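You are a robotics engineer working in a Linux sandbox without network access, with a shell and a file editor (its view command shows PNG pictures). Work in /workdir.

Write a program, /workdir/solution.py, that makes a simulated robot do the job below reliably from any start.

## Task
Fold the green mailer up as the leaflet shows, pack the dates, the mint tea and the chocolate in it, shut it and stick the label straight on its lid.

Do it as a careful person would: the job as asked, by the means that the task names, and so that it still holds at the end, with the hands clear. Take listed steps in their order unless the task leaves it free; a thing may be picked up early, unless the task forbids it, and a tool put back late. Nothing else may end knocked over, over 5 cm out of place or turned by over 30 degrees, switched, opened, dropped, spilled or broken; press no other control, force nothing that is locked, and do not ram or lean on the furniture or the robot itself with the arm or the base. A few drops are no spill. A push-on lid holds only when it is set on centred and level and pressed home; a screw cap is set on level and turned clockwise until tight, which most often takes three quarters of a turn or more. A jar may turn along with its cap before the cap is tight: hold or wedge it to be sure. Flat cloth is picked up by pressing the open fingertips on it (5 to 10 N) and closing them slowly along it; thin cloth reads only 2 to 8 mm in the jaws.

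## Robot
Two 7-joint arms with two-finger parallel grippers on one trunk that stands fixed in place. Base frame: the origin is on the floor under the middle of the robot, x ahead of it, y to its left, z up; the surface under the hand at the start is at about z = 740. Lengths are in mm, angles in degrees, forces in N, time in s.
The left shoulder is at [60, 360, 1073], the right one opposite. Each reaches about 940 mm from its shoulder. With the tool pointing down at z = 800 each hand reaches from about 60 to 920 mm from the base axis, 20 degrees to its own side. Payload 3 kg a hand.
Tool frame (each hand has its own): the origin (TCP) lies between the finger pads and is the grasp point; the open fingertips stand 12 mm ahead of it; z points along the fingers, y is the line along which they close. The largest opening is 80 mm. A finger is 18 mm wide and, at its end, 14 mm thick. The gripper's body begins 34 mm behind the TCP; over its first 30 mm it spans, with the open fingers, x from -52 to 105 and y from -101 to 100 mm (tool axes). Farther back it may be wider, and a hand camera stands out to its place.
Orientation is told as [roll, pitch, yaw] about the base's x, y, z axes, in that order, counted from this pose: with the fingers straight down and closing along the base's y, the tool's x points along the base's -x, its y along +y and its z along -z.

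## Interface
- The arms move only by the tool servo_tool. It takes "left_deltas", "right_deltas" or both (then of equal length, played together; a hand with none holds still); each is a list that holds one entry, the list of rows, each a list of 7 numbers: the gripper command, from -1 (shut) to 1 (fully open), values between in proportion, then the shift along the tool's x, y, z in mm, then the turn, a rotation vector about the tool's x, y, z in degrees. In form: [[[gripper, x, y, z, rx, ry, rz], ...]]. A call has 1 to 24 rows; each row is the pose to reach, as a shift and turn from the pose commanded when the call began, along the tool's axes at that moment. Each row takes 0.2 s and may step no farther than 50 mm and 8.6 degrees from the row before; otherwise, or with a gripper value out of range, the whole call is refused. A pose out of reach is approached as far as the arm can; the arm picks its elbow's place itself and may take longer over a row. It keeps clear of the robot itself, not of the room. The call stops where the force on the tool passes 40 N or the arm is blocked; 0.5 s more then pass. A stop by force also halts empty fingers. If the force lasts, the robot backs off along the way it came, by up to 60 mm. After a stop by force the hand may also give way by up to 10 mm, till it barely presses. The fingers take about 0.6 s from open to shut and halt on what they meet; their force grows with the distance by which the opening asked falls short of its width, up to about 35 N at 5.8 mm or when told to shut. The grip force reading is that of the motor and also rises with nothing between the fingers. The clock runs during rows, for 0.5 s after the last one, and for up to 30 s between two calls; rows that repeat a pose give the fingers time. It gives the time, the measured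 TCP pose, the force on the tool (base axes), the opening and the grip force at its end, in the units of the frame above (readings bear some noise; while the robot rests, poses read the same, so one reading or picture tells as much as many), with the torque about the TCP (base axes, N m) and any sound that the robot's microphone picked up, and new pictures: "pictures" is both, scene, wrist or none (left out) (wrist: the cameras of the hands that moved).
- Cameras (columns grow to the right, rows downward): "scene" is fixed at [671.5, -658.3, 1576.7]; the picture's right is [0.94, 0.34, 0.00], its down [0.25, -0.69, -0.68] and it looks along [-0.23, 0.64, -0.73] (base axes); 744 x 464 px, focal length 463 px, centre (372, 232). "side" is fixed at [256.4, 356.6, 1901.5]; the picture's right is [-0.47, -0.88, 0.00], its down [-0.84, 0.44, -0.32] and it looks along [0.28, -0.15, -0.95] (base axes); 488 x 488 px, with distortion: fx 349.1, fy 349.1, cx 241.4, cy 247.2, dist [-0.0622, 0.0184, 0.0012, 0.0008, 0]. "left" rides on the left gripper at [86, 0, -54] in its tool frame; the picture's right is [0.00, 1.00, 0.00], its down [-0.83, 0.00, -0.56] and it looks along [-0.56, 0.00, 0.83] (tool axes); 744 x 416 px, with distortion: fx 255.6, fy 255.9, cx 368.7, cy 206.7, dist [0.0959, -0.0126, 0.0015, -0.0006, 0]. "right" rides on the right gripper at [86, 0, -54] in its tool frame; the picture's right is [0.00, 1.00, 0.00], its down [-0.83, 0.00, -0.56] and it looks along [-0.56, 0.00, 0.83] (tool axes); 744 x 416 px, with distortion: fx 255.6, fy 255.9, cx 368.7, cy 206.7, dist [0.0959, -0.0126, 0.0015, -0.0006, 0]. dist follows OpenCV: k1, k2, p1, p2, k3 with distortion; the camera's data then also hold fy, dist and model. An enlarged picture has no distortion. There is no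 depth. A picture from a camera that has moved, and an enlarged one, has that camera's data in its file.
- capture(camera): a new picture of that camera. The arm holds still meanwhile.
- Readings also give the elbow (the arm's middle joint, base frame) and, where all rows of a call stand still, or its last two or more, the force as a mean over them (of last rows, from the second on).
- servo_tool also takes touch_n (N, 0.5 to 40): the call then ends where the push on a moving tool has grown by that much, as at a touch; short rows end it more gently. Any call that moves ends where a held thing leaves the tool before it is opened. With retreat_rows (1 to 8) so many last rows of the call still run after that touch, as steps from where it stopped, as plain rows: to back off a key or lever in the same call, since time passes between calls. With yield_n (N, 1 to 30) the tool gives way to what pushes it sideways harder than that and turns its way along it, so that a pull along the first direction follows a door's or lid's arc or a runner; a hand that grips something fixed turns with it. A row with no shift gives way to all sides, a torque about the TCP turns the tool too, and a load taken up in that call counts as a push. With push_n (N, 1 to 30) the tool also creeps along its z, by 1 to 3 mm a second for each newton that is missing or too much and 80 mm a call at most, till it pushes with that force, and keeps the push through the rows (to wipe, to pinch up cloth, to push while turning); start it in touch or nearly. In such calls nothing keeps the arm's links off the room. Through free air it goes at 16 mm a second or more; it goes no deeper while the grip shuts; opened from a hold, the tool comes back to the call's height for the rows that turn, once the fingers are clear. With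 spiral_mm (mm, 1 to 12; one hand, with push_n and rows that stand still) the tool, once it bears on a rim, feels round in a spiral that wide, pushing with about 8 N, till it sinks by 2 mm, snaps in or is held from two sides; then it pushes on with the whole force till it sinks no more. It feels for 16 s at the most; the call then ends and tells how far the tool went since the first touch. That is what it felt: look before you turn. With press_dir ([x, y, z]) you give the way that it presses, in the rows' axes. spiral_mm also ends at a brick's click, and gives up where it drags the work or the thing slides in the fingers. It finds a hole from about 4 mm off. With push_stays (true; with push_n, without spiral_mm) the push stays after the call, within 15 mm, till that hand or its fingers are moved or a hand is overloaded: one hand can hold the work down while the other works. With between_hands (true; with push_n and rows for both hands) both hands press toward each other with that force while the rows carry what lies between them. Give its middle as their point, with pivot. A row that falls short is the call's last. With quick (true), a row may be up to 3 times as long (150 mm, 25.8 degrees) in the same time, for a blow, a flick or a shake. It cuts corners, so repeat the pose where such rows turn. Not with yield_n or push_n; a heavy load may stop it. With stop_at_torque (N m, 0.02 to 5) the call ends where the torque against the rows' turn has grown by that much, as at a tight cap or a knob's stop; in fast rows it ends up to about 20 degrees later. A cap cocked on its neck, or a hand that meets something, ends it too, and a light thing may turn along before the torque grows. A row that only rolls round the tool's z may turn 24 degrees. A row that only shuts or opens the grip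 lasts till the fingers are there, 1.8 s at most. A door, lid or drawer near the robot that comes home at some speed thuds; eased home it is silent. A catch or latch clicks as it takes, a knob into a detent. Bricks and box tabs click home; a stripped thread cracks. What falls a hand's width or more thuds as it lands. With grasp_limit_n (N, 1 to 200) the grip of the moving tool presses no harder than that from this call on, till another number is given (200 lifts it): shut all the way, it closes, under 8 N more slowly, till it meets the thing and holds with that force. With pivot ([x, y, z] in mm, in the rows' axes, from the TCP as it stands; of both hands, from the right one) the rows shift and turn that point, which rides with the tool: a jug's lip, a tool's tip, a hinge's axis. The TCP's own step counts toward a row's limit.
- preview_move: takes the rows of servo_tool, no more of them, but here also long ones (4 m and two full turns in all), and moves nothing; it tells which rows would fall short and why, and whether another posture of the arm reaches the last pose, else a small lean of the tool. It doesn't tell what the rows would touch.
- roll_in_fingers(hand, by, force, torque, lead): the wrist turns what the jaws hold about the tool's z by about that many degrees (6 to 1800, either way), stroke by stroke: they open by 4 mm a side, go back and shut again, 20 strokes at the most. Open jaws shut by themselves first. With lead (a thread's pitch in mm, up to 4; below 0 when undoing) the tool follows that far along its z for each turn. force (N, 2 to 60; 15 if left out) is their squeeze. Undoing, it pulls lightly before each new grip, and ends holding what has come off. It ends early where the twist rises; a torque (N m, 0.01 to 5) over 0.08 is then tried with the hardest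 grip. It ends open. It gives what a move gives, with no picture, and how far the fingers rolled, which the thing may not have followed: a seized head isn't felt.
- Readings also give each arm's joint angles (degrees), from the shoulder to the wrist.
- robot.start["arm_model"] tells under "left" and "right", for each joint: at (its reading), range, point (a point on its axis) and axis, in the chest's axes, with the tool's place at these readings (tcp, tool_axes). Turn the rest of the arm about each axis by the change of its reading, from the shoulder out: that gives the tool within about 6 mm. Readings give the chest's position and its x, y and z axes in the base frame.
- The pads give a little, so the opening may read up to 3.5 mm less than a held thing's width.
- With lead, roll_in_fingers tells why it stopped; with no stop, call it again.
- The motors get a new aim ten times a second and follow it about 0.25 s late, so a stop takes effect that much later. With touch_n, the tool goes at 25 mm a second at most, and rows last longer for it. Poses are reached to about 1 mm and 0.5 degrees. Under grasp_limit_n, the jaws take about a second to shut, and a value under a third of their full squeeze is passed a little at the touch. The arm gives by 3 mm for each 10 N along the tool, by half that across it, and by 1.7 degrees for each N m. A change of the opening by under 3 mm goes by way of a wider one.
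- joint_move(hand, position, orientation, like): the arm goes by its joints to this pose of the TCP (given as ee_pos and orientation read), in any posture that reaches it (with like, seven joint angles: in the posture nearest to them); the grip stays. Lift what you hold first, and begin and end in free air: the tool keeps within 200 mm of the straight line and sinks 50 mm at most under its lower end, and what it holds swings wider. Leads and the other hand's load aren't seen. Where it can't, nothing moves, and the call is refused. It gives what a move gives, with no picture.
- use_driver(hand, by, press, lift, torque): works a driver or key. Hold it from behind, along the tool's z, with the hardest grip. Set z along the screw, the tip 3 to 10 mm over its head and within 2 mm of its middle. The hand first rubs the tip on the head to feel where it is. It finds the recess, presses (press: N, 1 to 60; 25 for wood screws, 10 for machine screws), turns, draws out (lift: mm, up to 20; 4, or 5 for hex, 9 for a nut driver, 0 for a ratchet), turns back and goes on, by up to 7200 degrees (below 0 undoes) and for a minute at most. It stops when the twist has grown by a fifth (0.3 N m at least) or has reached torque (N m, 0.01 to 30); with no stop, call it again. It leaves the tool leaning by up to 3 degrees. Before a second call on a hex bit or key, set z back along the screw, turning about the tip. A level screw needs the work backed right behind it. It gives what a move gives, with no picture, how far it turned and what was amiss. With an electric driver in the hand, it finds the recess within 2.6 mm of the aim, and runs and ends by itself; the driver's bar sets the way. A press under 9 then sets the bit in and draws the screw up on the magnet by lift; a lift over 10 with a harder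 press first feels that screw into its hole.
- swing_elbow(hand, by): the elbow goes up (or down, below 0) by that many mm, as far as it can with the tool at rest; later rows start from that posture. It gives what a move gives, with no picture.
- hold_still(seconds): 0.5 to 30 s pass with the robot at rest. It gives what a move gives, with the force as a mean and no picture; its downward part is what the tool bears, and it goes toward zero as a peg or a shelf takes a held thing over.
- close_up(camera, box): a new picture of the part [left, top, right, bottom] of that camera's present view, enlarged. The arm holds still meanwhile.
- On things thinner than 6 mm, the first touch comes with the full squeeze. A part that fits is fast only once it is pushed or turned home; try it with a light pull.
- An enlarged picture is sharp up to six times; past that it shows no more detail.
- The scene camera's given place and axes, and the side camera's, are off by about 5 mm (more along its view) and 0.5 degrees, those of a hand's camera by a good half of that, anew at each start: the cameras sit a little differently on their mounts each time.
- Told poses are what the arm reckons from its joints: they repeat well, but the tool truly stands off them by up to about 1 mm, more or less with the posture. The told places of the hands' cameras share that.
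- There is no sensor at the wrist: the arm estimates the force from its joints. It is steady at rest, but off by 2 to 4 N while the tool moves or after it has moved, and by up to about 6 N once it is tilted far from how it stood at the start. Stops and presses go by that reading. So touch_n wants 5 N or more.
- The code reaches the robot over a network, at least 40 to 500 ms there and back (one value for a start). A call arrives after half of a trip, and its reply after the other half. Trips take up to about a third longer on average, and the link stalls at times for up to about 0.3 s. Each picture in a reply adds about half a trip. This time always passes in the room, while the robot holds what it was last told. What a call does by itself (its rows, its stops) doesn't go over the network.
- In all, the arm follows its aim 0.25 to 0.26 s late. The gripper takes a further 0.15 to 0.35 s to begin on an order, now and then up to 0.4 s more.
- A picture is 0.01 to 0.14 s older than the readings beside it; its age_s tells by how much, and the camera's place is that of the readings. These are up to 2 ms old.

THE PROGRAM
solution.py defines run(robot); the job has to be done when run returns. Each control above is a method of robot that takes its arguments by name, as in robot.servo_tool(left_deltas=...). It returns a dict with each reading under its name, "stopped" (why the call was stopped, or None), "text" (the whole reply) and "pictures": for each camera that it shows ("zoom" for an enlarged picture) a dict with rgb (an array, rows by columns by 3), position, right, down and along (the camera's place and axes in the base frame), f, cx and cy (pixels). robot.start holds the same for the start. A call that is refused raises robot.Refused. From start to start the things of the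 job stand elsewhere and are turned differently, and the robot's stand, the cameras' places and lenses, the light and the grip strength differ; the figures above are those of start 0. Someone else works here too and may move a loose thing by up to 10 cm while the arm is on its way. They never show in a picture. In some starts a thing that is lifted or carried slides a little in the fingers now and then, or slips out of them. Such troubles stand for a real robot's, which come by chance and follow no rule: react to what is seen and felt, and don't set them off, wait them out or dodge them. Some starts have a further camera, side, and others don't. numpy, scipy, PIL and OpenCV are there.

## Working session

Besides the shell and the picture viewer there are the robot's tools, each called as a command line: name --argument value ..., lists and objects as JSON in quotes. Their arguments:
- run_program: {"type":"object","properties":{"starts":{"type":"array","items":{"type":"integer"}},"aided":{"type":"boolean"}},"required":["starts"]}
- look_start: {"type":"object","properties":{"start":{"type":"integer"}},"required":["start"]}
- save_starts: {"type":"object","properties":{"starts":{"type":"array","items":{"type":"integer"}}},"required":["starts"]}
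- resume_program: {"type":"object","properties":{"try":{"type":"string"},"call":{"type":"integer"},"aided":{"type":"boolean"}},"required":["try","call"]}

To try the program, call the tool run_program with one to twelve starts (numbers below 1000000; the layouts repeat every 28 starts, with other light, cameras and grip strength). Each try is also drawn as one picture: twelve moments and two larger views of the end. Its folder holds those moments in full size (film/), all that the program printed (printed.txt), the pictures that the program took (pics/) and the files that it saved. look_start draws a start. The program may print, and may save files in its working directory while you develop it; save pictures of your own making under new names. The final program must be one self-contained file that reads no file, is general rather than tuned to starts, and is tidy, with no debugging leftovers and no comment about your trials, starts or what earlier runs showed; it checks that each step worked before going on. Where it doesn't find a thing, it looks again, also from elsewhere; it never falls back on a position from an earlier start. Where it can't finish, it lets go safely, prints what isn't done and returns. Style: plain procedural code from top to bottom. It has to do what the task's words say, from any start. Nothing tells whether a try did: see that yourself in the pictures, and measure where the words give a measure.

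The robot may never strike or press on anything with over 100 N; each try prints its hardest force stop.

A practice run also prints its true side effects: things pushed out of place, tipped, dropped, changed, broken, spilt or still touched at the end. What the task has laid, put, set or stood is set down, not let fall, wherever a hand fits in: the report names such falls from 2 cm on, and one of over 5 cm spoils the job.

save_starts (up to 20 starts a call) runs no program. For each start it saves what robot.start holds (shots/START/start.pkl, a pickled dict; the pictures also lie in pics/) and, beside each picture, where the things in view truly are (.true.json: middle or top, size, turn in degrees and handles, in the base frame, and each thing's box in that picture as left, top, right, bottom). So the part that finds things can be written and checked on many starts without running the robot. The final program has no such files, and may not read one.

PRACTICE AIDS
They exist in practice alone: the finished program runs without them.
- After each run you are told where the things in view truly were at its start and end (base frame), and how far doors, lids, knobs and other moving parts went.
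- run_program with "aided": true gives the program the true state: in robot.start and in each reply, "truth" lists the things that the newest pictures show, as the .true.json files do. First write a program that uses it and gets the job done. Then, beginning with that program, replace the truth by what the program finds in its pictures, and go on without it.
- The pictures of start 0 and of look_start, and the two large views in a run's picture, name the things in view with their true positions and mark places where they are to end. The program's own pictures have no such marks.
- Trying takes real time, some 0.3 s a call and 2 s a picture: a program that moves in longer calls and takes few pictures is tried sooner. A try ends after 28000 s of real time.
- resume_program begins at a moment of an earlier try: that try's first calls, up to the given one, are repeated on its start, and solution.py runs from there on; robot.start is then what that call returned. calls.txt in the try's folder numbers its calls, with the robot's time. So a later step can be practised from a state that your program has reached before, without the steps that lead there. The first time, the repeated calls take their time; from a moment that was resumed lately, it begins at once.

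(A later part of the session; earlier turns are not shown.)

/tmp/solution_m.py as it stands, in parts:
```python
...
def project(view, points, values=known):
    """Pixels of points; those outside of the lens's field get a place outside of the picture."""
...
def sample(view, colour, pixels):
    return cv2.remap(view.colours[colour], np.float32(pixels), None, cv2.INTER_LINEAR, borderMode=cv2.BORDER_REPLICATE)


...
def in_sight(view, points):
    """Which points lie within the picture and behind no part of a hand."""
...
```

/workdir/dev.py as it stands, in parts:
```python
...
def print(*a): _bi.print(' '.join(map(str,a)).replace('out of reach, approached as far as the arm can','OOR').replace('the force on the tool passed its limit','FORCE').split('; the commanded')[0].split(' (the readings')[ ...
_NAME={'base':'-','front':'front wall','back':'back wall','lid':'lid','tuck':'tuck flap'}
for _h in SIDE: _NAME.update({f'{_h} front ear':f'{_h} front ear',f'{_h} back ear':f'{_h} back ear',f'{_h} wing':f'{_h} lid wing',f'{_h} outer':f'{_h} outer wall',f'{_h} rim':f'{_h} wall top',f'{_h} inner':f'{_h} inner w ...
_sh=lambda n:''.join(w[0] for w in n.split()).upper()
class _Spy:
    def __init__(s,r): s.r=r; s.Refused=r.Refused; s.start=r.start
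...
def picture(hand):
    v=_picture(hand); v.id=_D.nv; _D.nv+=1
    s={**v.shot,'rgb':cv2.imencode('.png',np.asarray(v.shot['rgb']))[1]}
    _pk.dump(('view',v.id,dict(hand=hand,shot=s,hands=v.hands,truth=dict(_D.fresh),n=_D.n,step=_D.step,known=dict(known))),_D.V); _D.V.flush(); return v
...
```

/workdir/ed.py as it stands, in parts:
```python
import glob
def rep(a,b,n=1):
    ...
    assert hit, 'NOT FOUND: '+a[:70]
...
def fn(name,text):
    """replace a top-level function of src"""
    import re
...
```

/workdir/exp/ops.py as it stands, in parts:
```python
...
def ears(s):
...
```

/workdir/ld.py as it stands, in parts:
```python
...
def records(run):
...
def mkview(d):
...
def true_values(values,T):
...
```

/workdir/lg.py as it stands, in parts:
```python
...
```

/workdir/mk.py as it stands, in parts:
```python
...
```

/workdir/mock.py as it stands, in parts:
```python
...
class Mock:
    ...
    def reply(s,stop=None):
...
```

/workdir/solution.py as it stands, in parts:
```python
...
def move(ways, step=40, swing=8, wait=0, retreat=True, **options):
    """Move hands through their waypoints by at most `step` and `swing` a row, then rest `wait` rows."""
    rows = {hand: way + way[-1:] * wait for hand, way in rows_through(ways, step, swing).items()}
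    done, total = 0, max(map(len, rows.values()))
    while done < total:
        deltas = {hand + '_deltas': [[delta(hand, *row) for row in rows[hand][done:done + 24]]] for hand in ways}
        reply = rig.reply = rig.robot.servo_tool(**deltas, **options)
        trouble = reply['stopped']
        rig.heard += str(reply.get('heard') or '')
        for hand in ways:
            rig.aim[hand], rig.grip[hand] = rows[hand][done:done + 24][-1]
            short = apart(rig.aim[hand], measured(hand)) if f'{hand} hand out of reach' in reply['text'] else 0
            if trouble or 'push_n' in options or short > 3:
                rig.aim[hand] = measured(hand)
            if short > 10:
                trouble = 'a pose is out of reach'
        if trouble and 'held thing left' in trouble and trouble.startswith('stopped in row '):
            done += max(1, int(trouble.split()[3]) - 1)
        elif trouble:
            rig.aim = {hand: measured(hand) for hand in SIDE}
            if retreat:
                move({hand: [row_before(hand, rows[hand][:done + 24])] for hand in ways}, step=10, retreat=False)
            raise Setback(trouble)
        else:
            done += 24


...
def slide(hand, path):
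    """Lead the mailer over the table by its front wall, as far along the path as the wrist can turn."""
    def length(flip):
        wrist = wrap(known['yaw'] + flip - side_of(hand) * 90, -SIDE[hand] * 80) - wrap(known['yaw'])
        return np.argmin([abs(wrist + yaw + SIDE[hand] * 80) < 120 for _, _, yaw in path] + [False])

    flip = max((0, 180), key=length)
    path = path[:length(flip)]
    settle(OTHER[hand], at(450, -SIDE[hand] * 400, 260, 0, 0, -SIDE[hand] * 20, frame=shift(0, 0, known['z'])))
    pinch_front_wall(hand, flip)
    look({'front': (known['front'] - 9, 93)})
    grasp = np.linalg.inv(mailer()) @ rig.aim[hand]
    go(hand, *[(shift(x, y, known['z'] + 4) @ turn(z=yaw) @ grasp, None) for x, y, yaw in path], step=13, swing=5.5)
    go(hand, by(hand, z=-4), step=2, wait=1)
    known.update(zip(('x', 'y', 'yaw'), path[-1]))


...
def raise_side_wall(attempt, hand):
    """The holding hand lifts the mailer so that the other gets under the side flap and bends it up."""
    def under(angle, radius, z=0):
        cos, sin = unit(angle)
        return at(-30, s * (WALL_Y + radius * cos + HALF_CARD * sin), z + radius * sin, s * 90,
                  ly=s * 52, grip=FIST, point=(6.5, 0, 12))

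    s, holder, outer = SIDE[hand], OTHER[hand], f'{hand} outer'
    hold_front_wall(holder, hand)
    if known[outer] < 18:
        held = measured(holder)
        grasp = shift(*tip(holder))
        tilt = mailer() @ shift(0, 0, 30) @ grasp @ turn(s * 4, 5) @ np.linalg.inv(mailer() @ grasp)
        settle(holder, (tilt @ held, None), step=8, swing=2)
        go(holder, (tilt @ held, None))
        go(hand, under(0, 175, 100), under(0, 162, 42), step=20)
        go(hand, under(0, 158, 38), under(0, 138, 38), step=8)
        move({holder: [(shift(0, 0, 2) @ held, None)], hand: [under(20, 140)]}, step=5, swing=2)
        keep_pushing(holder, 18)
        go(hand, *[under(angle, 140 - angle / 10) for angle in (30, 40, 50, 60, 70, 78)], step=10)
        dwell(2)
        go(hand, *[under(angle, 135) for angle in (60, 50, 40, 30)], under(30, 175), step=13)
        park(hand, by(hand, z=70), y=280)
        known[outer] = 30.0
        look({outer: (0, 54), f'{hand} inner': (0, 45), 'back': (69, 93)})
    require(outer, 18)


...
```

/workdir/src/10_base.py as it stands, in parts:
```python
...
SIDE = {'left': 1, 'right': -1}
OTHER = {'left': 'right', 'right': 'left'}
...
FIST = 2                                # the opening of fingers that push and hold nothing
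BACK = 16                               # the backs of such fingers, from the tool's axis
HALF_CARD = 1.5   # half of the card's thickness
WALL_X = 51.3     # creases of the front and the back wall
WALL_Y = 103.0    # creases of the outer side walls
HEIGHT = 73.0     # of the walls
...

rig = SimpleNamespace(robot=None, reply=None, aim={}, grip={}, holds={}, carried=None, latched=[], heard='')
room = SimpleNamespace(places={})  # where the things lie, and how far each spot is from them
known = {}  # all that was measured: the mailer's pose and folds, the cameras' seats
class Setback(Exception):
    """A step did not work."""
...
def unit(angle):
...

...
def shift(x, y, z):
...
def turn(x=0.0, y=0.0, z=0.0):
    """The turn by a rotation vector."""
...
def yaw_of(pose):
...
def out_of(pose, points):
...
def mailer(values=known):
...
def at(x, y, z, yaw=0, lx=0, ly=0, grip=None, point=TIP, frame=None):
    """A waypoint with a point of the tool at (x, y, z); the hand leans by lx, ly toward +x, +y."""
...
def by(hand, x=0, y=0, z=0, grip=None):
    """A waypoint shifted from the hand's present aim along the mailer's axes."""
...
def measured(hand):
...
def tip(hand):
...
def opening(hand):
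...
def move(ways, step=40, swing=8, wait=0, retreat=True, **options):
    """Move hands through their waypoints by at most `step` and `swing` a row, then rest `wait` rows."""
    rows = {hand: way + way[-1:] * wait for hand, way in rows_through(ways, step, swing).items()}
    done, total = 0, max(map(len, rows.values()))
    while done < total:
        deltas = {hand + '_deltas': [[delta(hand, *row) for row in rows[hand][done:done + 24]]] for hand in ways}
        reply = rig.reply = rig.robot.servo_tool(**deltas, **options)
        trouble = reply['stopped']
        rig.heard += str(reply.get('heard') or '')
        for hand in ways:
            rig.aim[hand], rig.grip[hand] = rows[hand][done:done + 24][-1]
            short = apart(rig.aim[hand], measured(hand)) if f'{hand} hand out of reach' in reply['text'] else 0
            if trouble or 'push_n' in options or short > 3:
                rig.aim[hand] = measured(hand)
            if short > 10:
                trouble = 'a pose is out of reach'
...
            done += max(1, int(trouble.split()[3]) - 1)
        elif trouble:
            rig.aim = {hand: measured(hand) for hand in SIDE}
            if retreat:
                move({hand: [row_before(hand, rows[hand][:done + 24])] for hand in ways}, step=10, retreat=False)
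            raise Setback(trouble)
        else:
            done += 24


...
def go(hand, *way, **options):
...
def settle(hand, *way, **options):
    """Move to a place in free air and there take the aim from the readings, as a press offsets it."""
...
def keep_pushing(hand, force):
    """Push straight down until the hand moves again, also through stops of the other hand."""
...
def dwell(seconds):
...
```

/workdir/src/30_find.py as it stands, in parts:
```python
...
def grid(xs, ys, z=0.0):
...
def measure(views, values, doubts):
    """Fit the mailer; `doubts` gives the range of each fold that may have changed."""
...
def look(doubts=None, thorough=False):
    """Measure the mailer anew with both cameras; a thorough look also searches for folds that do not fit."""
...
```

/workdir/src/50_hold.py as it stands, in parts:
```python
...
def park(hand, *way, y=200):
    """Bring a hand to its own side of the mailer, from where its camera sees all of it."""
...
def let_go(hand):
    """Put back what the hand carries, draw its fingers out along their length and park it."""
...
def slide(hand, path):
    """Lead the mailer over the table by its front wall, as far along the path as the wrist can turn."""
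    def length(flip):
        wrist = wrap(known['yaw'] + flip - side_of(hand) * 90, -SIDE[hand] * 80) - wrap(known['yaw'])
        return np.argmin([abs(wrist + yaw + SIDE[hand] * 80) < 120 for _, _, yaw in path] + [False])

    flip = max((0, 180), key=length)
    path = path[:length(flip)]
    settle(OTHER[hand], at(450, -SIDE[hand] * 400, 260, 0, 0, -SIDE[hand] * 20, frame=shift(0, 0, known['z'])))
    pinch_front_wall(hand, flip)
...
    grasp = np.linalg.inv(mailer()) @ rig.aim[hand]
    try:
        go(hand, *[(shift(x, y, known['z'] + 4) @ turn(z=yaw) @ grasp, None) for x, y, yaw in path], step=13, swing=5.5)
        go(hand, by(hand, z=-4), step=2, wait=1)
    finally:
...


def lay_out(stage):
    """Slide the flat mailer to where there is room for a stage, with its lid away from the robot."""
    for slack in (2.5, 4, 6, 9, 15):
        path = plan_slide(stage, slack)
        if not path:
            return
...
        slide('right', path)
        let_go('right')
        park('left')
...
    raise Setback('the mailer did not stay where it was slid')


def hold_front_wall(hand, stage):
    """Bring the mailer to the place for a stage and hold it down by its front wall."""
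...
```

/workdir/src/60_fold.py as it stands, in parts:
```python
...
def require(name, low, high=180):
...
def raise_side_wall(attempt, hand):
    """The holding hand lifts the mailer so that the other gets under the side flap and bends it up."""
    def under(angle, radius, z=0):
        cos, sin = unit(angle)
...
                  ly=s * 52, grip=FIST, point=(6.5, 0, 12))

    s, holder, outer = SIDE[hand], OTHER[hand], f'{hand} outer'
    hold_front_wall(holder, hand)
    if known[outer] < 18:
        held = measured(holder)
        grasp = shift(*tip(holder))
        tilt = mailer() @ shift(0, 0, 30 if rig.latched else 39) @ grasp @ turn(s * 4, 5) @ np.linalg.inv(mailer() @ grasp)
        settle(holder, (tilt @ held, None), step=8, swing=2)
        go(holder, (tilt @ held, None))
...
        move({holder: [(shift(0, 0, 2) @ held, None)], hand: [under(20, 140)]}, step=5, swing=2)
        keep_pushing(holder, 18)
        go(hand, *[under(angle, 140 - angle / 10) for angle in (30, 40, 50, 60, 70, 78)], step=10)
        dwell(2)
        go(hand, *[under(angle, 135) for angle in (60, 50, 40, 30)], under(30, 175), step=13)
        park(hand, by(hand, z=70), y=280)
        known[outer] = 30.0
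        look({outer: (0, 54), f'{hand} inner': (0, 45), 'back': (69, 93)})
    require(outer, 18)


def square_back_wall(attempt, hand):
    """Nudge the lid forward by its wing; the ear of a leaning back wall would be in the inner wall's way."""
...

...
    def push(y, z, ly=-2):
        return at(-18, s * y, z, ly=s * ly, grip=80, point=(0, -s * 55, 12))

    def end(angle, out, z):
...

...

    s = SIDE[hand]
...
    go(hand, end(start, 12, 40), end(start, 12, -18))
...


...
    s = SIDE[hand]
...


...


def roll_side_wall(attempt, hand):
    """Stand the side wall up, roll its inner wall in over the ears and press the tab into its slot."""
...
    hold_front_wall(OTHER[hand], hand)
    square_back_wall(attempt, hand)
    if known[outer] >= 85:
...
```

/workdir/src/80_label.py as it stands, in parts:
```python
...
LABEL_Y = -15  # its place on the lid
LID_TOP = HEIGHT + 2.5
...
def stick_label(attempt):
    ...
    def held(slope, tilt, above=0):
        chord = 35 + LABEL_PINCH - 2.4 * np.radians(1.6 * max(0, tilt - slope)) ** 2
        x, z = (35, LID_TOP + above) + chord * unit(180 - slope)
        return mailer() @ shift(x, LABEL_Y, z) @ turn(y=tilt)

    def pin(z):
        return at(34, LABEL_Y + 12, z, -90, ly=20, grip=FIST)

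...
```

```bash
cd /workdir && python3 - <<'E'
from ed import *
rep("""        if trouble and 'held thing left' in trouble and trouble.startswith('stopped in row '):
""","""        pushing = not rig.carried and not any(hand in rig.holds for hand in ways)
        if pushing and trouble and 'held thing left' in trouble and trouble.startswith('stopped in row '):
""")
rep("""    go(hand, *[(shift(x, y, known['z'] + 4) @ turn(z=yaw) @ grasp, None) for x, y, yaw in path], step=13, swing=5.5)
    go(hand, by(hand, z=-4), step=2, wait=1)
    known.update(zip(('x', 'y', 'yaw'), path[-1]))
""","""    try:
        go(hand, *[(shift(x, y, known['z'] + 4) @ turn(z=yaw) @ grasp, None) for x, y, yaw in path], step=13, swing=5.5)
        go(hand, by(hand, z=-4), step=2, wait=1)
    finally:
        pose = measured(hand) @ np.linalg.inv(grasp)
        known.update(x=pose[0, 3], y=pose[1, 3], yaw=yaw_of(pose))
""")
rep("""        slide('right', path)
        let_go('right')
        park('left')
        look({'front': (known['front'] - 15, known['front'] + 15)})
""","""        rest = known['front']
        slide('right', path)
        let_go('right')
        park('left')
        look({'front': (rest - 6, rest + 9)})
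""")
rep("""    look({'front': (known['front'] - 9, 93)})
    grasp""","""    look({'front': (known['front'] - 3, known['front'] + 9 + 2 * known['base']), 'base': (0, known['base'])})
    grasp""")
rep("""    def under(angle, radius, z=0):
        cos, sin = unit(angle)
        return at(-30, s""","""    def under(angle, radius, z=0):
        cos, sin = unit(angle)
        return at(-30 if angle else -40, s""")
rep("tilt = mailer() @ shift(0, 0, 30) @ grasp","tilt = mailer() @ shift(0, 0, 30 if rig.latched else 39) @ grasp")
rep("""        go(hand, under(0, 175, 100), under(0, 162, 42), step=20)
        go(hand, under(0, 158, 38), under(0, 138, 38), step=8)
""","""        go(hand, under(0, 178, 100), under(0, 168, 40), step=20)
        go(hand, under(0, 162, 36), under(0, 138, 36), step=8)
""")
fn('roll_side_wall','''
def curl_side_flap(hand):
    """Stand a straight side flap up with the back of a finger, and bend its upper half over the ears."""
    def push(y, z, ly=-2):
        return at(-18, s * y, z, ly=s * ly, grip=80, point=(0, -s * 55, 12))

    def end(angle, out, z):
        return push(*(WALL_Y + out, z) + np.linalg.norm(chord) * unit(angle))

    def rolled(curl):
        crest = (WALL_Y, HALF_CARD) + HEIGHT * unit(91) + 7 * unit(91 + curl / 2)
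        return push(*crest + 50 * unit(91 + curl) + HALF_CARD * unit(1 + curl), ly=0)

    s = SIDE[hand]
    slopes = np.cumsum([known[f'{hand} {name}'] for name in ('outer', 'rim', 'inner')])
    chord = unit(slopes) @ (HEIGHT, 7, 69)
    start = np.degrees(np.arctan2(chord[1], chord[0]))
    go(hand, end(start, 12, 40), end(start, 12, -18))
    go(hand, *[end(angle, -3 if angle < 60 else 0, -19) for angle in np.arange(start, 85, 10)], rolled(0), step=8)
    go(hand, *[rolled(curl) for curl in range(15, 106, 15)], step=5)


def astride(hand, z, grip, y=100, lean=0, angle=90):
    """The fingers on both sides of a side wall that stands at an angle."""
    s = SIDE[hand]
    wall = mailer() @ shift(0, s * WALL_Y, 0) @ turn(x=s * (angle - 90))
    return at(-12, s * (y - WALL_Y), z, ly=s * lean, grip=grip, frame=wall)


def squeeze_side_wall(hand):
    """Close the inner wall against the outer one; rocking the hand lifts its tab over the base."""
    closing = (55, 78), (45, 66), (38, 50), (36, 35), (36, 20), (37, 0)
    go(hand, *[astride(hand, z, grip) for z, grip in closing], step=3, wait=4)
    for lean in (8, 12, 15, 15):
        if opening(hand) > 11:
            go(hand, astride(hand, 39, 0, lean=lean), swing=3, wait=2)
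            go(hand, astride(hand, 37, 0), swing=3, wait=1)
    return opening(hand)


def roll_side_wall(attempt, hand):
    """Stand the side wall up, roll its inner wall in over the ears and press the tab into its slot."""
    s, folds = SIDE[hand], [f'{hand} {name}' for name in ('outer', 'rim', 'inner', 'front ear', 'back ear')]
    outer, rim, inner = folds[:3]
    hold_front_wall(OTHER[hand], hand)
    square_back_wall(attempt, hand)
    if known[outer] >= 85:
        go(hand, astride(hand, 120, 78), astride(hand, 60, 78), step=20)
    elif known[rim] + known[inner] > 70:
        go(hand, *[astride(hand, z, 56, 86, angle=known[outer]) for z in (150, 90)], step=20)
        go(hand, astride(hand, 60, 56, 86, angle=known[outer]),
           *[astride(hand, 60, 56, 77, angle=angle) for angle in np.linspace(known[outer], 90, 6)], step=4)
    else:
        raise_side_wall(attempt, hand)
        curl_side_flap(hand)
    thickness = squeeze_side_wall(hand)
    if thickness > 6:
        known.update({outer: 52.0, rim: 53.0, inner: 52.0})  # as it springs back if it is let go now
    if not 6 < thickness < 12:
        raise Setback('the side wall did not close')
    rig.heard = ''
    go(hand, astride(hand, 31, 0), step=2)
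    go(hand, by(hand), wait=10, push_n=22, grasp_limit_n=7)
    go(hand, by(hand, grip=40), wait=3, grasp_limit_n=200)
    settle(hand, astride(hand, 95, 40), at(0, s * 99.5, 90, grip=FIST), step=13)
    go(hand, at(0, s * 99.5, 81), step=4)
    go(hand, by(hand), wait=7, push_n=12)
    park(hand, by(hand, z=50))
    views, home = [picture(side) for side in SIDE], dict.fromkeys(folds, 90.0)
    if measure(views, known | home, {outer: (90, 90)}).quality < measure(views, known, {outer: (52, 52)}).quality:
        raise Setback('the tab did not stay in its slot')
    known.update(home)
    rig.latched += folds
    look()
''')
E
python3 - <<'E'
exec(open('/workdir/ld.py').read())
import builtins
for run_ in ['070_start%d'%s for s in (24,2,8,12,20,7)]:
    R=records(run_); V={i:d for k,i,d in R if k=='view'}
    for k,i,d in R:
        if k=='look' and d['doubts'] and any('rim' in n for n in d['doubts']):
            hand='left' if d['step']==9 else 'right'; folds=[f'{hand} {name}' for name in ('outer', 'rim', 'inner', 'front ear', 'back ear')]; outer,rim,inner=folds[:3]
            known.update(d['before']); rig.latched=d['latched']; vs=[mkview(V[j]) for j in (i-1,i)]; tv=true_values(known,d['truth'])
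            a=measure(vs,known,{outer:(90,90),rim:(90,90),inner:(90,90)}); b=measure(vs,known|{rim:53,inner:52},{outer:(52,52),rim:(53,53),inner:(52,52)})
            known.update(a.values); s=SIDE[hand]; v=vs[0 if s>0 else 1]
            P=out_of(mailer(),grid(np.arange(-25,26,5),s*np.arange(114,135,4),0)); g=sample(v,'green',project(v,P)).mean()
            print(run_,i,hand,round(tv[inner]),'home %.2f %d sprung %.2f %d'%(a.quality,a.merit,b.quality,b.merit),'green beside %.2f'%g,in_sight(v,P).mean())
E
```

```text
070_start24 59 left 29 home 0.74 91 sprung 0.69 73 green beside 1.00 1.0
070_start24 67 left 23 home 0.75 106 sprung 0.68 73 green beside 1.00 1.0
070_start24 75 left 22 home 0.75 106 sprung 0.68 71 green beside 1.00 1.0
070_start24 101 right 90 home 0.83 132 sprung 0.59 37 green beside 0.00 1.0
070_start2 65 left 90 home 0.96 178 sprung 0.70 82 green beside 0.00 1.0
070_start2 81 right 90 home 0.96 185 sprung 0.71 90 green beside 0.00 1.0
070_start8 63 left 49 home 0.73 91 sprung 0.95 184 green beside 0.75 1.0
070_start12 67 left 48 home 0.62 52 sprung 0.83 144 green beside 0.67 1.0
070_start20 69 left 90 home 0.93 171 sprung 0.66 61 green beside 0.00 1.0
070_start20 85 right 90 home 0.99 194 sprung 0.73 96 green beside 0.00 1.0
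070_start7 69 left 49 home 0.76 113 sprung 0.96 208 green beside 0.70 1.0
```

```bash
cd /workdir && python3 - <<'E'
from ed import *
rep("""    views, home = [picture(side) for side in SIDE], dict.fromkeys(folds, 90.0)
    if measure(views, known | home, {outer: (90, 90)}).quality < measure(views, known, {outer: (52, 52)}).quality:
        raise Setback('the tab did not stay in its slot')
    known.update(home)
""","""    view, beside = picture(hand), out_of(mailer(), grid(range(-25, 26, 5), s * np.arange(116, 137, 4)))
    if sample(view, 'green', project(view, beside)).mean() > 0.3:
        raise Setback('the tab did not stay in its slot')
    known.update(dict.fromkeys(folds, 90.0))
""")
rep("""    hold_front_wall(OTHER[hand], hand)
    square_back_wall(attempt, hand)
    if""","""    hold_front_wall(OTHER[hand], hand)
    if known[outer] < 18:
        raise_side_wall(hand)
    if known['back'] < 86:
        square_back_wall(hand, 96 + min(attempt, 3))
    if""")
rep("""        raise_side_wall(attempt, hand)
        curl""","""        curl""")
rep("    rig.heard = ''\n","")
rep("        rig.heard += str(reply.get('heard') or '')\n","")
rep(", heard='')",")")
fn('raise_side_wall','''
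def raise_side_wall(hand):
    """The holding hand lifts the mailer so that the other gets under the side flap and bends it up."""
    def under(angle, radius, z=0):
        cos, sin = unit(angle)
        return at(-30 if angle else -40, s * (WALL_Y + radius * cos + HALF_CARD * sin), z + radius * sin, s * 90,
                  ly=s * 52, grip=FIST, point=(6.5, 0, 12))

    s, holder, outer = SIDE[hand], OTHER[hand], f'{hand} outer'
    held, grasp = measured(holder), mailer() @ shift(*tip(holder))
    height = 30 if rig.latched else 39  # it sags until a side wall stiffens it
    lifted = shift(0, 0, height) @ grasp @ turn(s * 4, 5) @ np.linalg.inv(grasp) @ held, None
    settle(holder, lifted, step=8, swing=2)
    go(holder, lifted)
    go(hand, under(0, 178, 100), under(0, 168, 40), step=20)
    go(hand, under(0, 162, 36), under(0, 138, 36), step=8)
    move({holder: [(shift(0, 0, 2) @ held, None)], hand: [under(20, 140)]}, step=5, swing=2)
    keep_pushing(holder, 18)
    go(hand, *[under(angle, 140 - angle / 10) for angle in (30, 40, 50, 60, 70, 78)], step=10)
    dwell(2)
    go(hand, *[under(angle, 135) for angle in (60, 50, 40, 30)], under(30, 175), step=13)
    park(hand, by(hand, z=70), y=280)
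    known[outer] = 30.0
    look({outer: (0, 54), f'{hand} inner': (0, 45), 'back': (69, 93)})
    require(outer, 18)
''')
fn('square_back_wall','''
def square_back_wall(hand, top):
    """Nudge the lid forward by its wing; the ear of a leaning back wall would be in the inner wall's way."""
    def behind_wing(angle, y=134, above=0):
        x, z = (WALL_X + HALF_CARD, above) + 118 * unit(angle)
        return at(x, s * y, z, s * 90, ly=s * 52, grip=FIST, point=(0, s * BACK, 12))

    s, start = SIDE[hand], known['back'] - 7
    go(hand, behind_wing(start, 190, 60), behind_wing(start), step=20)
    go(hand, behind_wing(top), step=4, wait=3)
    go(hand, behind_wing(85), behind_wing(85, 190, 60), step=13)
    park(hand, y=280)
    look({'back': (69, 93)})
    require('back', 84)
''')
for h in ('left','right'):
    rep(f"""    ('raising the {h} wall', 3, raise_side_wall, '{h}'),
    ('squaring the back wall', 3, square_back_wall, '{h}'),
    ('rolling the {h} wall in', 3,""",f"""    ('rolling the {h} wall in', 6,""")
rep("x, z = (35, LID_TOP + above)","x, z = (39, LID_TOP + above)")
rep("return at(34, LABEL_Y + 12, z","return at(36, LABEL_Y + 12, z")
E
python3 tf.py '070_start2' 25 left,right L '' | cut -c1-130; python3 - <<'E'
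import json
for s in (2,20,24):
  o=[]
  for l in open(f'/workdir/runs/070_start{s}/trace.jsonl'):
    d=json.loads(l)
    if d['step']==25 and 'stick' in d['where'][-1]:
        t=d['truth']; t=t['things'] if isinstance(t,dict) else t
        o+=[(d['where'][-1][-4:],round(x['centre'][0]-d['known']['x']),round(x['centre'][1]-d['known']['y']),x['yaw'],x['tilt']) for x in t if x['name']=='label']
  print(s,*o)
E
```

```text
== 070_start2
472 1367 (72,79,169)g80 F(-1,2,2) (-22,-200,163)g80 F(-1,2,-1) L=92 
473 1337 (72,79,170)g80 F(-0,2,0) (96,-348,204)g80 F(1,2,-2) L=92 
475 1347 (72,79,170)g80 F(0,2,3) (39,-410,130)g24 F(-3,3,1) L=92 
477 1349 (72,80,170)g80 F(-0,2,2) (45,-401,80)g24 F(-2,2,2) L=92 
478 1350 (72,79,170)g80 F(1,2,1) (61,-371,77)g24 F(-1,2,2) L=92 
479 1351 (72,79,170)g80 F(-0,2,0) (61,-371,101)g0 F(-0,2,0) L=92 
480 1352 (72,79,170)g80 F(-0,1,2) (58,-376,161)g0 F(-2,3,-0) L=92 
481 1369 (72,79,170)g80 F(1,1,0) (0,-40,136)g0 F(-2,3,1) L=92 
483 1374 (72,79,170)g80 F(1,3,-2) (-19,-41,103)g0 F(-2,3,1) L=92 
484 1375 (32,-4,100)g1 F(1,1,0) (-19,-41,103)g0 F(-2,4,1) L=92 
485 1376 (32,-5,83)g1 F(2,1,3) (-19,-41,103)g0 F(-2,3,1) L=92 
486 218 (33,-5,81)g1 F(2,2,2) (-19,-41,103)g0 F(-2,3,0) L=92 
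487 218 (32,-5,79)g1 F(1,0,4) (-19,-40,103)g0 F(-2,4,-0) L=92 
488 218 (32,-5,79)g1 F(0,1,9) (-19,-40,103)g0 F(-1,4,-0) L=92 
489 224 (32,-5,79)g1 F(-0,1,9) (-19,-40,103)g0 F(-1,4,-0) L=92 
490 1378 (33,-5,79)g1 F(-0,1,10) (-20,-40,103)g8 F(-2,4,0) L=92 
491 1379 (33,-5,79)g1 F(1,0,10) (-28,-73,103)g8 F(-1,4,-0) L=93 
492 740 (33,-5,79)g1 F(0,-1,10) (-21,-202,170)g80 F(-0,2,-0) L=93 
493 740 (-22,199,165)g80 F(0,-1,2) (-20,-202,170)g80 F(-0,2,-0) 
2 ('1367', 77, -340, -73.0, 0) ('1369', 15, -18, -91.0, 54) ('1374', 1, -16, -90.0, 22) ('1375', 1, -16, -90.0, 23) ('1376', 1, -16, -90.0, 24) ('1378', 0, -16, -86.0, 23) ('1379', -2, -16, -90.0, 3)
20 ('1367', 93, -337, -108.0, 0) ('1369', 16, -18, -91.0, 54) ('1374', 0, -16, -91.0, 24) ('1375', 0, -16, -91.0, 24) ('1376', 0, -16, -90.0, 26) ('1378', -2, -15, -87.0, 22) ('1379', -6, -16, -91.0, 3)
24 ('1367', 2, -418, -117.0, 0) ('1369', 18, -16, -91.0, 54) ('1374', 0, -16, -90.0, 23) ('1375', 0, -16, -90.0, 23) ('1376', 0, -16, -89.0, 25) ('1378', -1, -16, -86.0, 23) ('1379', -3, -16, -90.0, 3)
```

```bash
cd /workdir; python3 mk.py from=070_start12:7 stop=8 tries=2
```

```text
resume 070_start12 call 163
```

resume_program --try "070_start12" --call 163 --aided true

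```text
start 12: the program ran to its end; ended at 444 s after 38 calls; force stops 0; side effects: parcel front is still touched; picture: runs/071_start12/film.png
truly, at the start (base frame, mm): green mailer middle [566.0, -14.0, 741.0], turned -96.0 degrees; dates middle [754.0, 376.0, 757.0], turned -1.0 degrees; green mailer inside top [570.0, -14.0, 743.0], turned -96.0 degrees; mint tea middle [753.0, 291.0, 757.0], turned -1.0 degrees; chocolate middle [752.0, 206.0, 757.0], turned -1.0 degrees; label middle [609.0, -347.0, 815.0], turned -120.0 degrees; green mailer right outer wall middle [552.0, -153.0, 741.0], turned to -0.0 degrees (shut 90.0, open 0.0); green mailer right wall top middle [548.0, -193.0, 741.0], turned to 0.0 degrees (shut 90.0, open 0.0); green mailer right front ear middle [467.0, -127.0, 741.0], turned to -0.0 degrees (shut 90.0, open 0.0); green mailer right back ear middle [640.0, -145.0, 741.0], turned to 0.0 degrees (shut 90.0, open 0.0); green mailer right inner wall middle [544.0, -232.0, 741.0], turned to 0.0 degrees (shut 90.0, open 0.0); green mailer front wall middle [479.0, -5.0, 741.0], turned to -0.0 degrees (shut 90.0, open 0.0); green mailer back wall middle [654.0, -23.0, 741.0], turned to -0.0 degrees (shut 90.0, open 0.0); green mailer right lid wing middle [726.0, -150.0, 741.0], turned to 0.0 degrees (shut 90.0, open 0.0); green mailer lid middle [740.0, -32.0, 741.0], turned to -0.0 degrees (shut 90.0, open 0.0); label feeder middle [651.0, -371.0, 777.0], turned -120.0 degrees
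truly, at the end (base frame, mm): green mailer middle [532.0, 34.0, 742.0], turned -91.0 degrees; dates middle [754.0, 376.0, 757.0], turned -1.0 degrees; green mailer inside top [536.0, 34.0, 743.0], turned -91.0 degrees; mint tea middle [753.0, 291.0, 757.0], turned -1.0 degrees; chocolate middle [752.0, 206.0, 757.0], turned -1.0 degrees; label middle [609.0, -347.0, 815.0], turned -120.0 degrees; green mailer front wall middle [478.0, 34.0, 778.0], turned to 86.1 degrees (shut 90.0, open 0.0); green mailer right front ear middle [476.0, -88.0, 776.0], turned to -0.7 degrees (shut 90.0, open 0.0); green mailer right outer wall middle [531.0, -106.0, 742.0], turned to 0.5 degrees (shut 90.0, open 0.0); green mailer left lid wing middle [588.0, 152.0, 863.0], turned to 1.3 degrees (shut 90.0, open 0.0); green mailer back wall middle [585.0, 33.0, 778.0], turned to 87.4 degrees (shut 90.0, open 0.0); green mailer right back ear middle [587.0, -89.0, 776.0], turned to -9.4 degrees (shut 90.0, open 0.0); green mailer right lid wing middle [585.0, -85.0, 863.0], turned to 2.4 degrees (shut 90.0, open 0.0); green mailer lid middle [588.0, 33.0, 864.0], turned to 1.3 degrees (shut 90.0, open 0.0); green mailer left wall top middle [533.0, 134.0, 814.0], turned to 91.8 degrees (shut 90.0, open 0.0); green mailer right wall top middle [530.0, -146.0, 742.0], turned to 0.4 degrees (shut 90.0, open 0.0)
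truly, parts that move: green mailer right outer wall turns from 90 (shut) to 0 (open) degrees: -0 at the start, -0 to 2.2 on the way, 0.5 at the end; green mailer right wall top turns from 90 (shut) to 0 (open) degrees: 0 at the start, -0.1 to 0.4 on the way, 0.4 at the end; green mailer right front ear turns from 90 (shut) to 0 (open) degrees: -0 at the start, -12.9 to -0 on the way, -0.7 at the end; green mailer right back ear turns from 90 (shut) to 0 (open) degrees: 0 at the start, -27.8 to 0.1 on the way, -9.4 at the end; green mailer right inner wall turns from 90 (shut) to 0 (open) degrees: 0 at the start, 0 to 0.1 on the way, 0 at the end; green mailer front wall turns from 90 (shut) to 0 (open) degrees: -0 at the start, -0 to 142.6 on the way, 86.1 at the end; green mailer back wall turns from 90 (shut) to 0 (open) degrees: -0 at the start, -0 to 148.1 on the way, 87.4 at the end; green mailer right lid wing turns from 90 (shut) to 0 (open) degrees: 0 at the start, 0 to 15.2 on the way, 2.4 at the end
```

```bash
cd /workdir && python3 lg.py '071*' && python3 tf.py '071*' 7 left BW,LOW,LWT,LIW side_ | cut -c1-120
```

```text
== 071_start12
#7 [163] t=358 rolling the left wall in
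  [178] v1 q.89(202) (533,31,-1) err(1.8,-3.4,0.4)
  [200] v6 q.89(156) (533,31,-1) err(1.4,-3.1,0.4)
END t= 442.4
== 071_start12
164 1017 (11,182,70)g80 F(1,1,3) BW=78 LOW=0 LWT=-0 LIW=0 
165 1018 (7,183,70)g80 F(1,2,2) BW=78 LOW=0 LWT=-0 LIW=0 
166 1019 (-31,267,35)g1 F(-1,0,2) BW=78 LOW=0 LWT=-0 LIW=0 
167 1020 (-32,238,31)g1 F(-1,0,1) BW=78 LOW=2 LWT=1 LIW=1 
168 1021 (-29,236,42)g1 F(-1,1,2) BW=77 LOW=15 LWT=7 LIW=7 
173 1023 (-30,132,125)g1 F(-1,2,0) BW=77 LOW=75 LWT=7 LIW=6 
175 1025 (-31,256,83)g1 F(-0,1,1) BW=77 LOW=38 LWT=1 LIW=1 
185 1063 (-14,284,76)g80 F(-1,2,1) BW=88 LWT=1 LIW=1 
186 1064 (-18,154,132)g80 F(0,2,2) BW=88 LOW=82 LWT=12 LIW=13 
187 1065 (-18,99,67)g80 F(-1,-0,2) BW=88 LOW=90 LWT=83 LIW=21 
188 1078 (-12,96,37)g18 F(-0,0,2) BW=88 LOW=90 LWT=85 LIW=82 
189 1081 (-12,99,39)g11 F(-0,6,-1) BW=88 LOW=90 LWT=70 LIW=110 
190 1082 (-12,100,38)g9 F(-0,8,4) BW=88 LOW=90 LWT=80 LIW=100 click
191 1108 (-12,100,38)g9 F(-5,11,17) BW=88 LOW=90 LWT=80 LIW=100 
192 1109 (-11,100,30)g10 F(-6,11,21) BW=88 LOW=90 LWT=90 LIW=90 
193 1110 (-11,98,30)g40 F(-5,10,22) BW=87 LOW=90 LWT=91 LIW=88 
194 1111 (-0,94,81)g1 F(-1,1,-0) LOW=90 LWT=91 LIW=88 
195 1112 (-1,96,81)g1 F(-1,0,-0) LOW=90 LWT=91 LIW=88 
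196 1113 (-0,95,76)g2 F(-6,0,12) LOW=90 LWT=92 LIW=88 
```

```bash
cd /workdir; python3 - <<'E'
import re
f='/workdir/src/90_run.py'; s=open(f).read(); s=re.sub(r"', [23], (?!survey)","', 4, ",s); open(f,'w').write(s)
E
python3 mk.py tries=4
```

```text
(no output)
```

run_program --starts '[0,21,14,6,18,7,12,1,3,9]' --aided true

```text
start 0: the program ran to its end; ended at 1244 s after 584 calls; force stops 2, the hardest at 40 N; side effects: none; picture: runs/072_start0/film.png
truly, at the start (base frame, mm): green mailer middle [644.0, 0.0, 741.0], turned 94.0 degrees; dates middle [421.0, 379.0, 757.0], turned 121.0 degrees; green mailer inside top [640.0, 0.0, 743.0], turned 94.0 degrees; mint tea middle [494.0, 422.0, 757.0], turned 121.0 degrees; chocolate middle [567.0, 465.0, 757.0], turned 120.0 degrees; label middle [514.0, -341.0, 815.0], turned -64.0 degrees; green mailer lid middle [470.0, -12.0, 741.0], turned to -0.0 degrees (shut 90.0, open 0.0); green mailer left lid wing middle [479.0, -131.0, 741.0], turned to 0.0 degrees (shut 90.0, open 0.0); green mailer back wall middle [556.0, -6.0, 741.0], turned to -0.0 degrees (shut 90.0, open 0.0); beige work board middle [494.0, 422.0, 744.0], turned 121.0 degrees; green mailer tuck flap middle [387.0, -18.0, 741.0], turned to -0.0 degrees (shut 90.0, open 0.0); green mailer left back ear middle [566.0, -128.0, 741.0], turned to 0.0 degrees (shut 90.0, open 0.0); green mailer right lid wing middle [463.0, 107.0, 741.0], turned to 0.0 degrees (shut 90.0, open 0.0); green mailer right back ear middle [549.0, 117.0, 741.0], turned to 0.0 degrees (shut 90.0, open 0.0); green mailer left outer wall middle [654.0, -139.0, 741.0], turned to -0.0 degrees (shut 90.0, open 0.0); green mailer left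 wall top middle [657.0, -179.0, 741.0], turned to 0.0 degrees (shut 90.0, open 0.0)
truly, at the end (base frame, mm): green mailer middle [470.0, 26.0, 741.0], turned -90.0 degrees; dates middle [474.0, 29.0, 751.0], turned 90.0 degrees; green mailer inside top [474.0, 26.0, 743.0], turned -90.0 degrees; mint tea middle [475.0, 26.0, 767.0], turned 92.0 degrees; chocolate middle [567.0, 465.0, 757.0], turned 120.0 degrees; label middle [514.0, -341.0, 815.0], turned -64.0 degrees; green mailer right wall top middle [470.0, -74.0, 815.0], turned to 87.1 degrees (shut 90.0, open 0.0); green mailer left wall top middle [469.0, 126.0, 815.0], turned to 88.0 degrees (shut 90.0, open 0.0); green mailer right lid wing middle [560.0, -64.0, 861.0], turned to 94.3 degrees (shut 90.0, open 0.0); green mailer left lid wing middle [559.0, 116.0, 861.0], turned to 95.7 degrees (shut 90.0, open 0.0); green mailer right outer wall middle [470.0, -78.0, 778.0], turned to 89.6 degrees (shut 90.0, open 0.0); green mailer right front ear middle [439.0, -74.0, 778.0], turned to 89.4 degrees (shut 90.0, open 0.0); green mailer right inner wall middle [470.0, -71.0, 779.0], turned to 92.3 degrees (shut 90.0, open 0.0); green mailer left outer wall middle [469.0, 129.0, 778.0], turned to 89.6 degrees (shut 90.0, open 0.0); green mailer left front ear middle [438.0, 126.0, 778.0], turned to 89.4 degrees (shut 90.0, open 0.0); green mailer right back ear middle [503.0, -74.0, 779.0], turned to 89.4 degrees (shut 90.0, open 0.0)
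truly, parts that move: green mailer lid turns from 90 (shut) to 0 (open) degrees: -0 at the start, -91.4 to 14.6 on the way, -53.8 at the end; green mailer left lid wing turns from 90 (shut) to 0 (open) degrees: 0 at the start, -7.8 to 162.1 on the way, 95.7 at the end; green mailer back wall turns from 90 (shut) to 0 (open) degrees: -0 at the start, -0 to 148 on the way, 83.1 at the end; green mailer tuck flap turns from 90 (shut) to 0 (open) degrees: -0 at the start, -0 to 98.9 on the way, 54.5 at the end; green mailer left back ear turns from 90 (shut) to 0 (open) degrees: 0 at the start, -27.8 to 147.2 on the way, 89.4 at the end; green mailer right lid wing turns from 90 (shut) to 0 (open) degrees: 0 at the start, 0 to 160.9 on the way, 94.3 at the end; green mailer right back ear turns from 90 (shut) to 0 (open) degrees: 0 at the start, -27.8 to 149.2 on the way, 89.4 at the end; green mailer left outer wall turns from 90 (shut) to 0 (open) degrees: -0 at the start, -0 to 90.4 on the way, 89.6 at the end

start 21: the program ran to its end; ended at 1086 s after 500 calls; force stops 0; side effects: none; picture: runs/072_start21/film.png
truly, at the start (base frame, mm): green mailer middle [571.0, 132.0, 741.0], turned 127.0 degrees; dates middle [627.0, 370.0, 757.0], turned -166.0 degrees; green mailer inside top [568.0, 129.0, 743.0], turned 127.0 degrees; mint tea middle [607.0, 453.0, 757.0], turned -166.0 degrees; chocolate middle [587.0, 535.0, 757.0], turned -166.0 degrees; label middle [519.0, -329.0, 815.0], turned -100.0 degrees; green mailer left lid wing middle [503.0, -67.0, 741.0], turned to 0.0 degrees (shut 90.0, open 0.0); beige work board middle [607.0, 453.0, 744.0], turned -166.0 degrees; green mailer lid middle [431.0, 27.0, 741.0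], turned to -0.0 degrees (shut 90.0, open 0.0); green mailer left back ear middle [575.0, -19.0, 741.0], turned to 0.0 degrees (shut 90.0, open 0.0); green mailer right inner wall middle [441.0, 307.0, 741.0], turned to 0.0 degrees (shut 90.0, open 0.0); green mailer tuck flap middle [365.0, -22.0, 741.0], turned to -0.0 degrees (shut 90.0, open 0.0); green mailer back wall middle [501.0, 79.0, 741.0], turned to -0.0 degrees (shut 90.0, open 0.0); green mailer right wall top middle [464.0, 276.0, 741.0], turned to 0.0 degrees (shut 90.0, open 0.0); green mailer left outer wall middle [655.0, 19.0, 741.0], turned to -0.0 degrees (shut 90.0, open 0.0); green mailer right front ear middle [567.0, 282.0, 741.0], turned to -0.0 degrees (shut 90.0, open 0.0)
truly, at the end (base frame, mm): green mailer middle [469.0, 31.0, 741.0], turned -90.0 degrees; dates middle [473.0, 35.0, 751.0], turned 90.0 degrees; green mailer inside top [473.0, 31.0, 743.0], turned -90.0 degrees; mint tea middle [474.0, 33.0, 767.0], turned 90.0 degrees; chocolate middle [474.0, 32.0, 783.0], turned 90.0 degrees; label middle [519.0, -329.0, 815.0], turned -100.0 degrees; green mailer left wall top middle [469.0, 131.0, 815.0], turned to 85.9 degrees (shut 90.0, open 0.0); green mailer right wall top middle [469.0, -69.0, 815.0], turned to 88.7 degrees (shut 90.0, open 0.0); green mailer left outer wall middle [469.0, 135.0, 778.0], turned to 89.6 degrees (shut 90.0, open 0.0); green mailer left front ear middle [436.0, 131.0, 779.0], turned to 89.4 degrees (shut 90.0, open 0.0); green mailer right outer wall middle [469.0, -72.0, 778.0], turned to 89.6 degrees (shut 90.0, open 0.0); green mailer right front ear middle [436.0, -69.0, 779.0], turned to 89.4 degrees (shut 90.0, open 0.0); green mailer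 left lid wing middle [472.0, 121.0, 786.0], turned to 95.5 degrees (shut 90.0, open 0.0); green mailer left inner wall middle [469.0, 128.0, 779.0], turned to 93.5 degrees (shut 90.0, open 0.0); green mailer right lid wing middle [472.0, -59.0, 785.0], turned to 94.5 degrees (shut 90.0, open 0.0); green mailer right inner wall middle [469.0, -65.0, 779.0], turned to 90.7 degrees (shut 90.0, open 0.0)
truly, parts that move: green mailer left lid wing turns from 90 (shut) to 0 (open) degrees: 0 at the start, -9.9 to 162.1 on the way, 95.5 at the end; green mailer lid turns from 90 (shut) to 0 (open) degrees: -0 at the start, -93.8 to 91.9 on the way, 91.9 at the end; green mailer left back ear turns from 90 (shut) to 0 (open) degrees: 0 at the start, -27.8 to 149.2 on the way, 89.5 at the end; green mailer right inner wall turns from 90 (shut) to 0 (open) degrees: 0 at the start, 0 to 110 on the way, 90.7 at the end; green mailer tuck flap turns from 90 (shut) to 0 (open) degrees: -0 at the start, -0 to 99.1 on the way, 87.6 at the end; green mailer back wall turns from 90 (shut) to 0 (open) degrees: -0 at the start, -0 to 148 on the way, 90.8 at the end; green mailer right wall top turns from 90 (shut) to 0 (open) degrees: 0 at the start, 0 to 91 on the way, 88.7 at the end; green mailer left outer wall turns from 90 (shut) to 0 (open) degrees: -0 at the start, -0.1 to 90.4 on the way, 89.6 at the end

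start 14: the program ran to its end; ended at 1008 s after 484 calls; force stops 0; side effects: none; picture: runs/072_start14/film.png
truly, at the start (base frame, mm): green mailer middle [539.0, -32.0, 741.0], turned -76.0 degrees; dates middle [529.0, 437.0, 757.0], turned 36.0 degrees; green mailer inside top [543.0, -31.0, 743.0], turned -76.0 degrees; mint tea middle [579.0, 369.0, 757.0], turned 36.0 degrees; chocolate middle [630.0, 300.0, 757.0], turned 36.0 degrees; label middle [573.0, -436.0, 815.0], turned -73.0 degrees; beige work board middle [579.0, 369.0, 744.0], turned 36.0 degrees; green mailer left inner wall middle [485.0, 180.0, 741.0], turned to 0.0 degrees (shut 90.0, open 0.0); green mailer left wall top middle [494.0, 142.0, 741.0], turned to 0.0 degrees (shut 90.0, open 0.0); green mailer left back ear middle [592.0, 108.0, 741.0], turned to 0.0 degrees (shut 90.0, open 0.0); green mailer left outer wall middle [504.0, 103.0, 741.0], turned to -0.0 degrees (shut 90.0, open 0.0); green mailer left lid wing middle [677.0, 126.0, 741.0], turned to 0.0 degrees (shut 90.0, open 0.0); green mailer right back ear middle [653.0, -130.0, 741.0], turned to 0.0 degrees (shut 90.0, open 0.0); green mailer right outer wall middle [574.0, -168.0, 741.0], turned to -0.0 degrees (shut 90.0, open 0.0); green mailer right wall top middle [584.0, -206.0, 741.0], turned to 0.0 degrees (shut 90.0, open 0.0); green mailer right inner wall middle [593.0, -244.0, 741.0], turned to 0.0 degrees (shut 90.0, open 0.0)
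truly, at the end (base frame, mm): green mailer middle [530.0, -51.0, 741.0], turned -90.0 degrees; dates middle [535.0, -48.0, 751.0], turned -90.0 degrees; mint tea middle [536.0, -52.0, 767.0], turned -89.0 degrees; chocolate middle [535.0, -52.0, 783.0], turned -90.0 degrees; label middle [532.0, -67.0, 814.0], turned -92.0 degrees; green mailer left wall top middle [530.0, 49.0, 815.0], turned to 86.5 degrees (shut 90.0, open 0.0); green mailer left outer wall middle [530.0, 52.0, 778.0], turned to 89.6 degrees (shut 90.0, open 0.0); green mailer left front ear middle [497.0, 49.0, 779.0], turned to 89.4 degrees (shut 90.0, open 0.0); green mailer left lid wing middle [534.0, 38.0, 786.0], turned to 95.5 degrees (shut 90.0, open 0.0); green mailer left inner wall middle [530.0, 45.0, 779.0], turned to 92.9 degrees (shut 90.0, open 0.0); green mailer left back ear middle [559.0, 49.0, 777.0], turned to 89.5 degrees (shut 90.0, open 0.0); label feeder middle [619.0, -422.0, 777.0], turned -73.0 degrees; green mailer right wall top middle [530.0, -152.0, 815.0], turned to 89.4 degrees (shut 90.0, open 0.0); green mailer lid middle [532.0, -51.0, 812.0], turned to 93.0 degrees (shut 90.0, open 0.0); green mailer right outer wall middle [530.0, -155.0, 778.0], turned to 89.6 degrees (shut 90.0, open 0.0); green mailer right front ear middle [498.0, -152.0, 779.0], turned to 89.4 degrees (shut 90.0, open 0.0)
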